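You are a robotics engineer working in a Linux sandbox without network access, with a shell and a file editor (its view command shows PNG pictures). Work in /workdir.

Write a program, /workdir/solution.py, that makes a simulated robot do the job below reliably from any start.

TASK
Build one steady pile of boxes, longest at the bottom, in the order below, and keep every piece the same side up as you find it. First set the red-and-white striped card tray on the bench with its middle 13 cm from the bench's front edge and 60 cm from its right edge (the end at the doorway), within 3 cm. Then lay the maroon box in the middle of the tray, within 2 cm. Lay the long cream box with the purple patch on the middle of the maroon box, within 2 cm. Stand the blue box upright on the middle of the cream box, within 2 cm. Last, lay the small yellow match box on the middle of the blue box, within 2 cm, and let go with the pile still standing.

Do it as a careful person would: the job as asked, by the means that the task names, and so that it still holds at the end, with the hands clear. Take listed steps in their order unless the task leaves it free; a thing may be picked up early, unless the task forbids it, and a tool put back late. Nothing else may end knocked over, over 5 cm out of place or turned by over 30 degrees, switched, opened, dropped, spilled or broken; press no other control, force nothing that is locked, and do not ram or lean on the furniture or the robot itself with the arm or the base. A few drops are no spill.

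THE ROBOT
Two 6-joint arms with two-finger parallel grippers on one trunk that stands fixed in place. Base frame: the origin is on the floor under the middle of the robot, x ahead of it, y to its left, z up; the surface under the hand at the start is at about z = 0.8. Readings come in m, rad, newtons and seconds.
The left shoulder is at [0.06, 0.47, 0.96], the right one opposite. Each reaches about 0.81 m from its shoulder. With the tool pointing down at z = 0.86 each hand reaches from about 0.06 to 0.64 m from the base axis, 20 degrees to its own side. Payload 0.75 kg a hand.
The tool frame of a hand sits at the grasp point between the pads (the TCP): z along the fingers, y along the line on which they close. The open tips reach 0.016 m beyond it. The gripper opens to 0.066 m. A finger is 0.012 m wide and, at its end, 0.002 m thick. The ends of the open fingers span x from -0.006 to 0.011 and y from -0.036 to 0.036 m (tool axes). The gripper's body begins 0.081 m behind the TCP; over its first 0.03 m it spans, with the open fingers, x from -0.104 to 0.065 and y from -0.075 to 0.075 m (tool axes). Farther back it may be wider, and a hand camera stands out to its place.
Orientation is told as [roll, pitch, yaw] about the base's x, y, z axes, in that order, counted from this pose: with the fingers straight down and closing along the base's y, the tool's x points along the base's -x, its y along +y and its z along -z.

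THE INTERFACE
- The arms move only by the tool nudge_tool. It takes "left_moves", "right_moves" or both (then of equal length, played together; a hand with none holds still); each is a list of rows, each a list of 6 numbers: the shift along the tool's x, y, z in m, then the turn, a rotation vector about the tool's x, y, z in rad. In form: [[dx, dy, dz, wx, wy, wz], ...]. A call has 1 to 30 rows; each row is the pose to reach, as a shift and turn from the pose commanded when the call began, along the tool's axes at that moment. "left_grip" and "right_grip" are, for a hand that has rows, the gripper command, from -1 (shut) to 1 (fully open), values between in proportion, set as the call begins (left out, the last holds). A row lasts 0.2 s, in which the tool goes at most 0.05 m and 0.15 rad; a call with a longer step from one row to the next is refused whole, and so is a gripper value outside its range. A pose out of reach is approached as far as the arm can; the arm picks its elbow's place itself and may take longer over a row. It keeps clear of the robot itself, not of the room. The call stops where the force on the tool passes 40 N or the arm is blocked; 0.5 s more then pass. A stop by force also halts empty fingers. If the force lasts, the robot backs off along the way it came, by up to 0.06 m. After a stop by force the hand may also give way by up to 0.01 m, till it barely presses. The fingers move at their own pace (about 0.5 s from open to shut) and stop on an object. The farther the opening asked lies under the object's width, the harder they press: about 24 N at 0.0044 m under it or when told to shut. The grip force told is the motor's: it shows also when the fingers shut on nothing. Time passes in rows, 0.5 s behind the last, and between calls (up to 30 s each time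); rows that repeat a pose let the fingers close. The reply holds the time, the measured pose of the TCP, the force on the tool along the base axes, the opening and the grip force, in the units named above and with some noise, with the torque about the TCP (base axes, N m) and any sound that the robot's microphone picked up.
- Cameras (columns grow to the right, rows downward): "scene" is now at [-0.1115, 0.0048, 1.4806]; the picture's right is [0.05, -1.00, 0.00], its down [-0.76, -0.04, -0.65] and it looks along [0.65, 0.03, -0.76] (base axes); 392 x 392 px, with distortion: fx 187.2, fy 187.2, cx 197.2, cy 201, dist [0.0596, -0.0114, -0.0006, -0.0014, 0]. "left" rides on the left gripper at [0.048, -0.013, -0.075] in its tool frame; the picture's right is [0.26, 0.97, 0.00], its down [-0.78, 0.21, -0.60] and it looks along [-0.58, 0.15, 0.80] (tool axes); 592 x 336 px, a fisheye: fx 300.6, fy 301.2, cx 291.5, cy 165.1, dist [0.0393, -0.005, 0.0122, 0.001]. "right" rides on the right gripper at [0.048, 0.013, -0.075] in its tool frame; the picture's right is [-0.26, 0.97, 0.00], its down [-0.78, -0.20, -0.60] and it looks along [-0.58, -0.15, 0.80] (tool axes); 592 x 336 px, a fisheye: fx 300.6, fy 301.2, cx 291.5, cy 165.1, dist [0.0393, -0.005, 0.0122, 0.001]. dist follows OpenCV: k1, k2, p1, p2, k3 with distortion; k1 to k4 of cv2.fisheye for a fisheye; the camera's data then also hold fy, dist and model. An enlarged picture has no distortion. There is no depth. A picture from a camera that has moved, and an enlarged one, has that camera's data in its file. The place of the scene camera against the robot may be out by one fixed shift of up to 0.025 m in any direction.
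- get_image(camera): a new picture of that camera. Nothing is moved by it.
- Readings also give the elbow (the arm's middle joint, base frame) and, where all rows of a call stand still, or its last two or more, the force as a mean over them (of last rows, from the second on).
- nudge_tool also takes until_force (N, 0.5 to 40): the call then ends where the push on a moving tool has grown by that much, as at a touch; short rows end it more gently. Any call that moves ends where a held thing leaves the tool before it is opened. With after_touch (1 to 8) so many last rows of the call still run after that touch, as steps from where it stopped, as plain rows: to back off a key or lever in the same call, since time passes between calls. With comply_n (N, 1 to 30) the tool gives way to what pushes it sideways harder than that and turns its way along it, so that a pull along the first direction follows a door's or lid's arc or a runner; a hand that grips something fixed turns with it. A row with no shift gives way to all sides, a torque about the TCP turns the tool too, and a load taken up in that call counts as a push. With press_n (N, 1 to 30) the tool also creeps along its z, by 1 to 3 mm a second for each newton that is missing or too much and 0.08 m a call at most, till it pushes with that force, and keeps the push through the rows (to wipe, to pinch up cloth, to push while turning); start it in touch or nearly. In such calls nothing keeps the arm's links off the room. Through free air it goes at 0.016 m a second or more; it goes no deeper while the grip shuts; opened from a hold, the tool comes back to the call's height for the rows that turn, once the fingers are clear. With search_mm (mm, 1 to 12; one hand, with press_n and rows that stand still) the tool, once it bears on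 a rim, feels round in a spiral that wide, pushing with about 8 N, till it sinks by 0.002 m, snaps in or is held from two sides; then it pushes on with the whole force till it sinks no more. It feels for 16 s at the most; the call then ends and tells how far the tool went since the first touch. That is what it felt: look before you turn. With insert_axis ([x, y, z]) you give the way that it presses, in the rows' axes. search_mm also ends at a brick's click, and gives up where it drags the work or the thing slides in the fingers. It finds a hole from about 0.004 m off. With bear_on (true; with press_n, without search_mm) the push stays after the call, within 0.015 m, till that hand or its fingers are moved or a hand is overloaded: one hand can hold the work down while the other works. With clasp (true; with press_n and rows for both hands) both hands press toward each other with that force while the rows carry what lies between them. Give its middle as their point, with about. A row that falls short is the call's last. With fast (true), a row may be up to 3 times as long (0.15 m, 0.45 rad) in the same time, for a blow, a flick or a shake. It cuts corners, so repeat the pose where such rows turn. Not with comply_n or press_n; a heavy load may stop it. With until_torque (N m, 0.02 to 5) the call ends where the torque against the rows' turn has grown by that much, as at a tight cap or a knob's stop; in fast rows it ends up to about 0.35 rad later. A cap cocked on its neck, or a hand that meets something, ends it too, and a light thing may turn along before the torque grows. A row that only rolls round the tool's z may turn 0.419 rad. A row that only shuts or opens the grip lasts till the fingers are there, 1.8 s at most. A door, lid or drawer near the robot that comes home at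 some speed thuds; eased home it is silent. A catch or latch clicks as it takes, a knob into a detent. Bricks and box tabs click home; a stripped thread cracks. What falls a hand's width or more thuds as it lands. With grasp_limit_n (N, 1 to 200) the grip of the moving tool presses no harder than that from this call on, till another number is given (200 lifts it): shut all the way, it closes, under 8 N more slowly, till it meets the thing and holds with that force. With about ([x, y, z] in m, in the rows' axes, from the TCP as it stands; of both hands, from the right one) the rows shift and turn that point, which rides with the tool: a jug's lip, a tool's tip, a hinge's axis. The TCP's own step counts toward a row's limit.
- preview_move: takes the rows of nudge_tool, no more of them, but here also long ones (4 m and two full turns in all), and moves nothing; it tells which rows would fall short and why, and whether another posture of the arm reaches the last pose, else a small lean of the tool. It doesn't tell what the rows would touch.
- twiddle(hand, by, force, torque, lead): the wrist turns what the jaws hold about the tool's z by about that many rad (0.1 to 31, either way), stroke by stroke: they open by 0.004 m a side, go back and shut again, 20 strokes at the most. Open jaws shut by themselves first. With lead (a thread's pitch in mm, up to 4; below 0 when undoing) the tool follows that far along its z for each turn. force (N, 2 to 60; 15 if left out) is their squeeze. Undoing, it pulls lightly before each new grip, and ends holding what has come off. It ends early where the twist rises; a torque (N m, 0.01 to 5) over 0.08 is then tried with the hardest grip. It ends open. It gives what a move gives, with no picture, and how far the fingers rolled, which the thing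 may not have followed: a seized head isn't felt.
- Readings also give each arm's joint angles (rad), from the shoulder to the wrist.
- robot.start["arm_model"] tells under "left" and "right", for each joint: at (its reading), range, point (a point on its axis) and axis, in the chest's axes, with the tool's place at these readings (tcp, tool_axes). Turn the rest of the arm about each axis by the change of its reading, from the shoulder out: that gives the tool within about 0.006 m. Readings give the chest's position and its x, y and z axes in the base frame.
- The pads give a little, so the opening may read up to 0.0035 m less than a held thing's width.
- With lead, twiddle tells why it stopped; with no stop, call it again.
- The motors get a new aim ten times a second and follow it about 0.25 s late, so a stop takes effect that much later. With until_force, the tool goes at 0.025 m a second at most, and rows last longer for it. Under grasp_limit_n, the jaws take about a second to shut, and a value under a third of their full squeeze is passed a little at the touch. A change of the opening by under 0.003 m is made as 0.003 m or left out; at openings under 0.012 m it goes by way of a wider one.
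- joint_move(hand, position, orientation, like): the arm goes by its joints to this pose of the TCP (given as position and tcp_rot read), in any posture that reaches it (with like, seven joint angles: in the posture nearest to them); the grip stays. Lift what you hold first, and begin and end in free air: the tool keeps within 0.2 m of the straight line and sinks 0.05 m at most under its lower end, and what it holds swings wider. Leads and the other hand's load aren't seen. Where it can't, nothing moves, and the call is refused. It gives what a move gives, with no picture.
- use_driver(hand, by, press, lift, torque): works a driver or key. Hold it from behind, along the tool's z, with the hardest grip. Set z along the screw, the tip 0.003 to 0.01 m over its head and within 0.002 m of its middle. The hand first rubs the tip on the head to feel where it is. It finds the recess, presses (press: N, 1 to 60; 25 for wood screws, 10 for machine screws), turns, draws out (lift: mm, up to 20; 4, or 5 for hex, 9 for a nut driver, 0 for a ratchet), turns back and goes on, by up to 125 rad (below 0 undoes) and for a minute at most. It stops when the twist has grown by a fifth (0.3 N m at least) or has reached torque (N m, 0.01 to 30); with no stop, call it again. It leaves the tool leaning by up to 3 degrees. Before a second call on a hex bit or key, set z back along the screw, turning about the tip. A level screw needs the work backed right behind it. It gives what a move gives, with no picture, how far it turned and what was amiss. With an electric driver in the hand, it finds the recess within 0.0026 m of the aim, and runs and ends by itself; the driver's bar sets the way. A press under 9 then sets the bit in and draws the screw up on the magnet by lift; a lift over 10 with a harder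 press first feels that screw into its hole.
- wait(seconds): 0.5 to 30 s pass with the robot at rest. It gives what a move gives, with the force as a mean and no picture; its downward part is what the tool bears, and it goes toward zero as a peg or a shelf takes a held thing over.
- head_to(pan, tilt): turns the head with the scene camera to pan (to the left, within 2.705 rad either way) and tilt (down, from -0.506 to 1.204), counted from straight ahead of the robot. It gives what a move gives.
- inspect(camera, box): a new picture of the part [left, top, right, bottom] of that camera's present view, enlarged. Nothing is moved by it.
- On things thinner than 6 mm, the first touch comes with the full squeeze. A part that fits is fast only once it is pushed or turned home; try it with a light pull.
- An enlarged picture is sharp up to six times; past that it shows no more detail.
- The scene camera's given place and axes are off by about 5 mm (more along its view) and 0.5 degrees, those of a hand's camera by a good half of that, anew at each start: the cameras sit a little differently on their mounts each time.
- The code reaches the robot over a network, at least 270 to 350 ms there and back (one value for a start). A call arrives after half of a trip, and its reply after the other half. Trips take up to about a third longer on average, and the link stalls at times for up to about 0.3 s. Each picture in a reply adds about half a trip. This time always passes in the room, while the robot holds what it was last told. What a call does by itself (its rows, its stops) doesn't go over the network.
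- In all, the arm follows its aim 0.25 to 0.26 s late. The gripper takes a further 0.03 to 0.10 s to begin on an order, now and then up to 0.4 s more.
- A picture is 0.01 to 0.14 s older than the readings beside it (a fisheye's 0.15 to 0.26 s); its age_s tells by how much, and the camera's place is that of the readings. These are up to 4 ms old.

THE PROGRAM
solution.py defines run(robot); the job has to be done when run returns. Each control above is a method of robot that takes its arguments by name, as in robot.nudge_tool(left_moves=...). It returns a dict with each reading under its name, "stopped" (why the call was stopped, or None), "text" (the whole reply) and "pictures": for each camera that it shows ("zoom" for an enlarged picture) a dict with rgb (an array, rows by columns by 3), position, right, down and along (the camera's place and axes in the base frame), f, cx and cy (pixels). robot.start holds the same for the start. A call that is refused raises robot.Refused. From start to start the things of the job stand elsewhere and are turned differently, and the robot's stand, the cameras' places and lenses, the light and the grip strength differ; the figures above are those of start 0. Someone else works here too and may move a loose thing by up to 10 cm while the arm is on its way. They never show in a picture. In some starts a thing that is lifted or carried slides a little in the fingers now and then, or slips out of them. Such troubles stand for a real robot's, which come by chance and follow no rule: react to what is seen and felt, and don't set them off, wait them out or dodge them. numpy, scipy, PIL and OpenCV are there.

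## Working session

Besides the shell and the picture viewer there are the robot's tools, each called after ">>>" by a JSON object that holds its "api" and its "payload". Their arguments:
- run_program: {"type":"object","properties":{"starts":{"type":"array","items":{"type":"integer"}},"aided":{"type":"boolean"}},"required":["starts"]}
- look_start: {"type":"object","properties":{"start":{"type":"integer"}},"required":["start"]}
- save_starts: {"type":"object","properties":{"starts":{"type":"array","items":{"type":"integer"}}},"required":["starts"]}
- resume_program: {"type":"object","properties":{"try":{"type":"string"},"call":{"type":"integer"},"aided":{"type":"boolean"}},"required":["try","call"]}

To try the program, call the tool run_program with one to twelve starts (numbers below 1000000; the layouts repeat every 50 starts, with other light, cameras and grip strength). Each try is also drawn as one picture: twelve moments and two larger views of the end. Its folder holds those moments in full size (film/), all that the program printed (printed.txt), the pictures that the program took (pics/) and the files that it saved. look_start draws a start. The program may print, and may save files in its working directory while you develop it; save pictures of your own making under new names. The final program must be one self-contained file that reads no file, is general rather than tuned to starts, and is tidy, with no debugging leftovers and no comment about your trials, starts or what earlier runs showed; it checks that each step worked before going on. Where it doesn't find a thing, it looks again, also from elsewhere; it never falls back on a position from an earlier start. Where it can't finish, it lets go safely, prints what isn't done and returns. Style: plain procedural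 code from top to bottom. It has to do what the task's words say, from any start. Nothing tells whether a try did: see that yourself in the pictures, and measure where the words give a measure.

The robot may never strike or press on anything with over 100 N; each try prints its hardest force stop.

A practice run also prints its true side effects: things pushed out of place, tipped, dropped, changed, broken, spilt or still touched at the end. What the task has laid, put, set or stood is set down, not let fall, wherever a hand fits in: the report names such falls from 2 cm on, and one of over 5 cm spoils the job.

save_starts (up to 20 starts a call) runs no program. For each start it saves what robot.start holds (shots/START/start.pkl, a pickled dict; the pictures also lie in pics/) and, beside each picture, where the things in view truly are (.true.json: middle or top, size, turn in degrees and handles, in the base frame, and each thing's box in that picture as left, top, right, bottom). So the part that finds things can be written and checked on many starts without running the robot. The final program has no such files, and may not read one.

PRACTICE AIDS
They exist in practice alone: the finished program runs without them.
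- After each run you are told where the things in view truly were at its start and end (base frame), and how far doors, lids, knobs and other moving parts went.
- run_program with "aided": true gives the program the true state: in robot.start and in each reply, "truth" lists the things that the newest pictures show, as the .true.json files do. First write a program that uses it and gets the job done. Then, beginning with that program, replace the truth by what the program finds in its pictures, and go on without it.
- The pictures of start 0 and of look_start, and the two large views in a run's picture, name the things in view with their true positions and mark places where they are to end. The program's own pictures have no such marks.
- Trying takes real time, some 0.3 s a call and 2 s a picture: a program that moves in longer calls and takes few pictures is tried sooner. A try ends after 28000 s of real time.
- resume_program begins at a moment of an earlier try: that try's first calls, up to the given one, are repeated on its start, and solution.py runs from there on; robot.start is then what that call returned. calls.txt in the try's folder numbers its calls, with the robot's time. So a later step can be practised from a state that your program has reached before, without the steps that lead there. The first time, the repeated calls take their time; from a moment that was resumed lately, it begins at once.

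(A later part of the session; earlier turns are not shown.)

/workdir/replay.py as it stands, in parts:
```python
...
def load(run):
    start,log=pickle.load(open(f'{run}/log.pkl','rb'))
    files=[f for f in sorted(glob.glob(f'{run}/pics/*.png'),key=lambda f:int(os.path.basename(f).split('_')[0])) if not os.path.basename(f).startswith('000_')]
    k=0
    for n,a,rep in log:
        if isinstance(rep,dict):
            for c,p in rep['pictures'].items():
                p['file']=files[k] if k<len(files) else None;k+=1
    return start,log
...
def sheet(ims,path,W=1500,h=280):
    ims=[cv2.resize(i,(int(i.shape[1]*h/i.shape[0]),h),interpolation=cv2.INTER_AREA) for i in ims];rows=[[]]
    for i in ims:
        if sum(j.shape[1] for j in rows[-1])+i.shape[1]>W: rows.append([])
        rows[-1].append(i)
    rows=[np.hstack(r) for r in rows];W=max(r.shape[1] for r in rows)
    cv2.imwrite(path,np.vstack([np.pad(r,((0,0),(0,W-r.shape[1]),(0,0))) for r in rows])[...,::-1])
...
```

View /workdir/v/b.png

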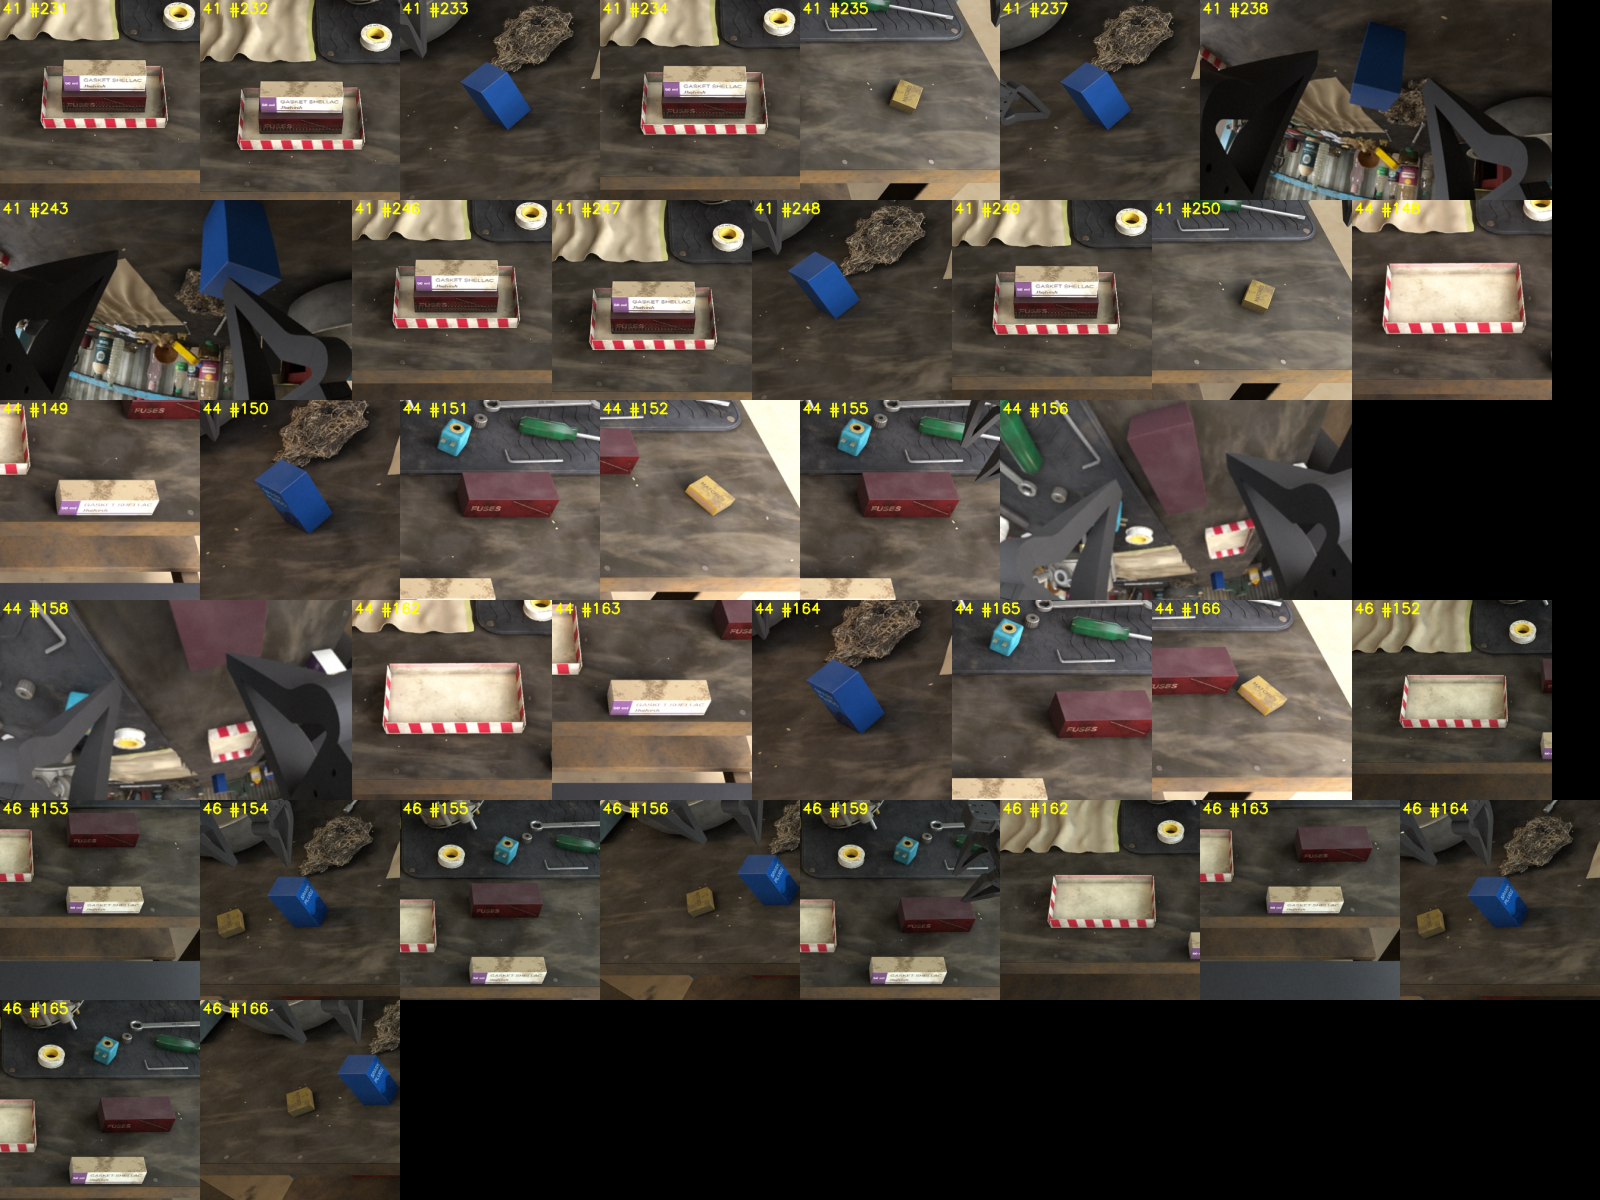

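View /workdir/v/a.png

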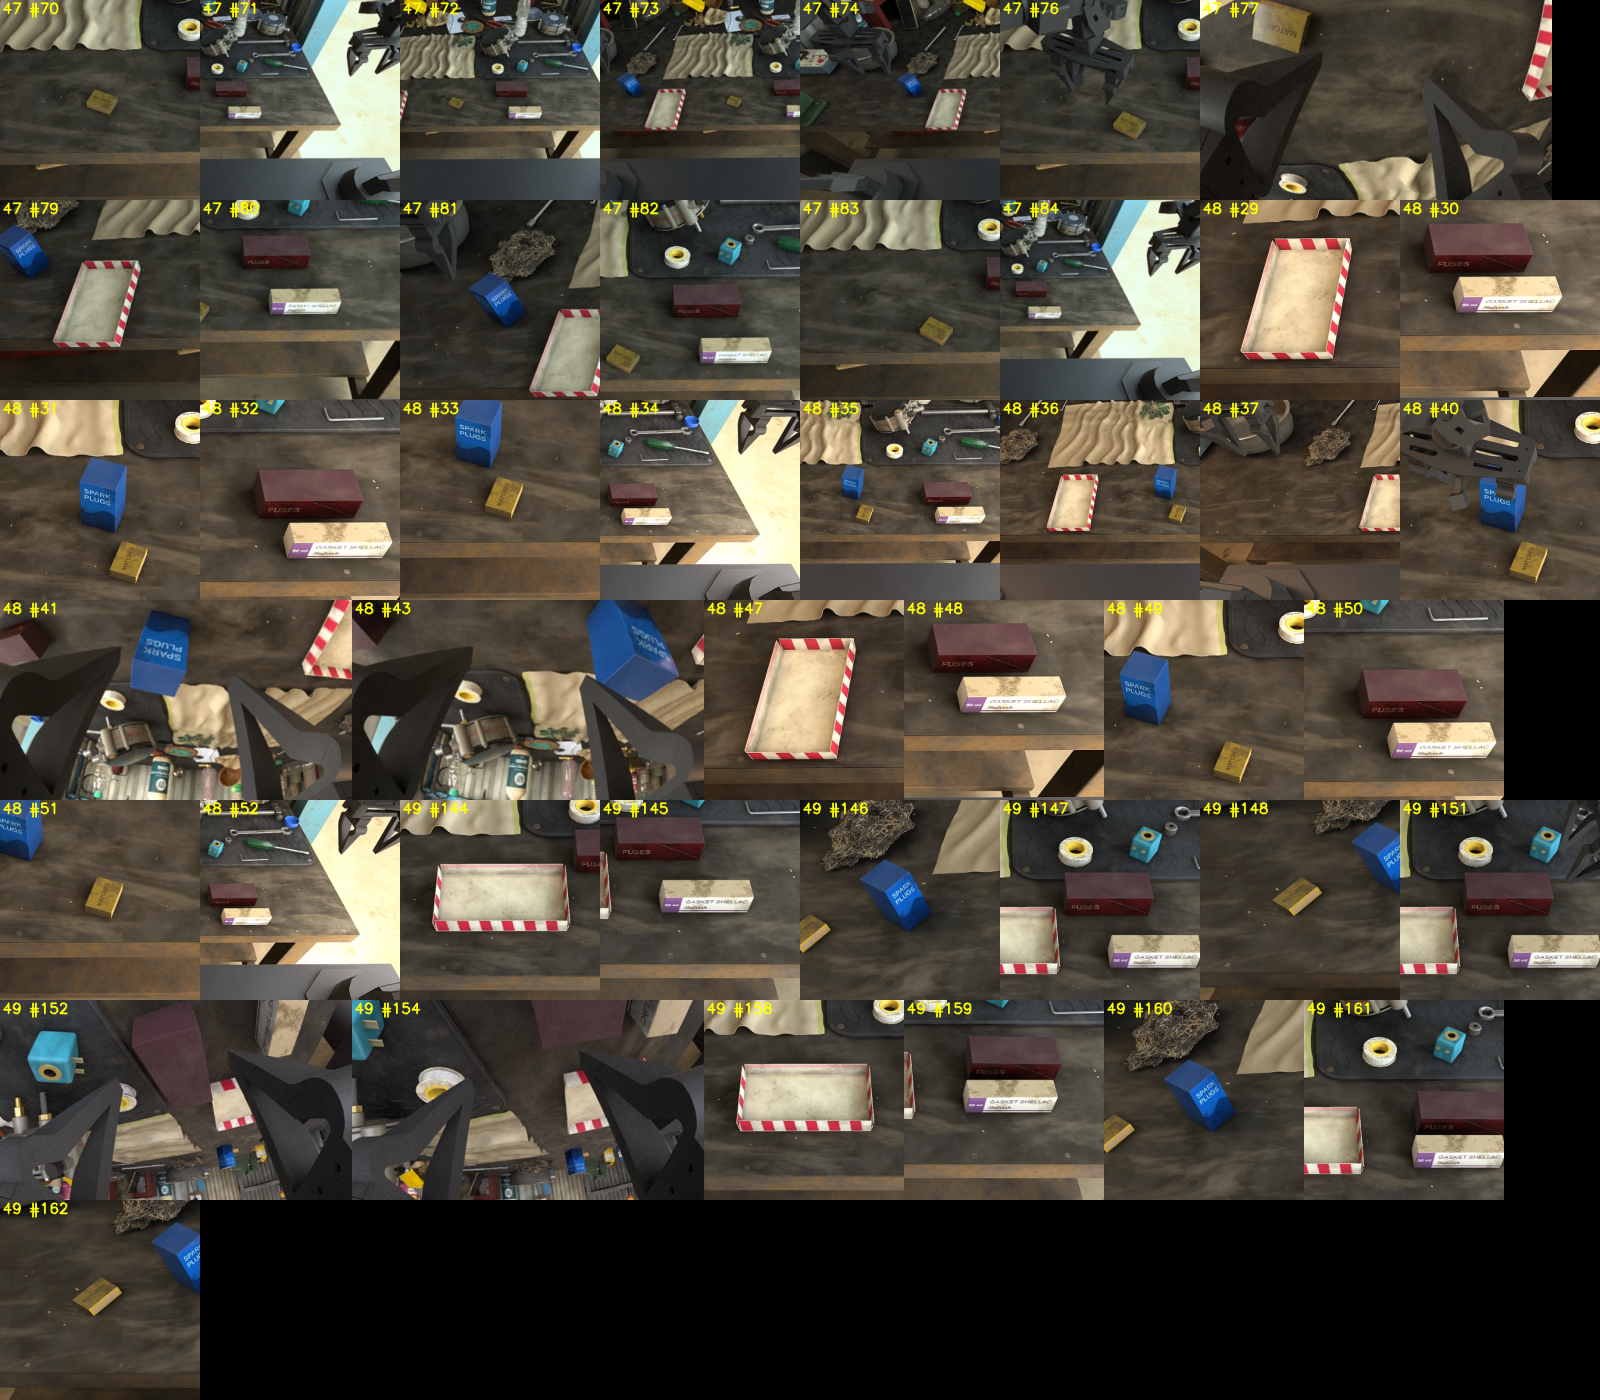

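```bash
cd /workdir && python3 - <<'E'
import glob,os,cv2
from replay import sheet
ims=[]
for d in sorted(glob.glob('runs/022_*')):
    files=sorted(glob.glob(d+'/pics/*.png'),key=lambda f:int(os.path.basename(f).split('_')[0]))
    im=cv2.imread(files[-2])[...,::-1].copy();im=cv2.resize(im,(int(im.shape[1]*330/im.shape[0]),330))
    cv2.putText(im,d[-2:],(4,24),0,.8,(255,255,0),2);ims.append(im)
sheet(ims,'v/a.png',W=1660,h=330)
E
python3 -m py_compile solution.py && grep -nE "truth|open\(|pickle|imwrite|imread" solution.py; md5sum solution.py runs/021_*/solution.py | awk '{print $1}' | sort | uniq -c
```

```text
     11 9cc2f260240c3652b5b23d19832c40ab
```

View /workdir/v/a.png

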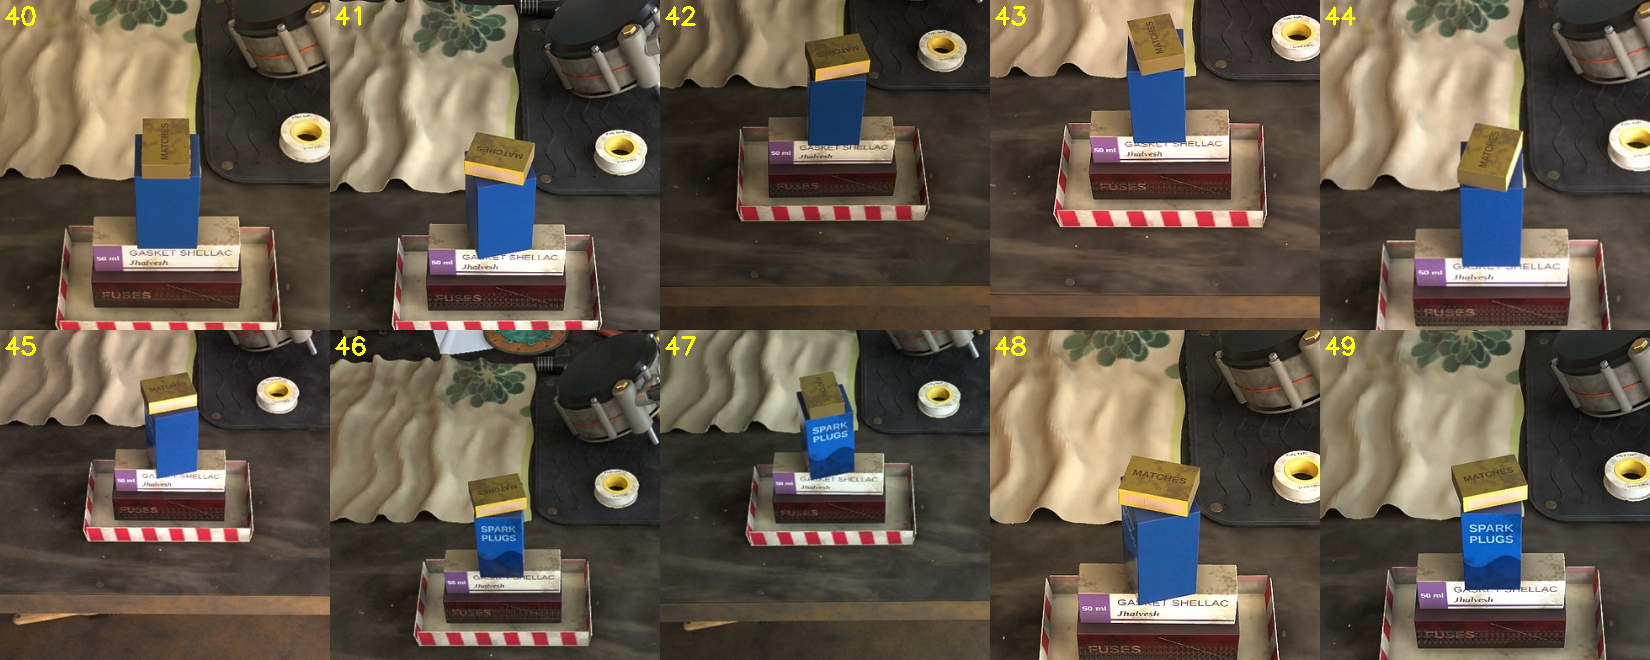

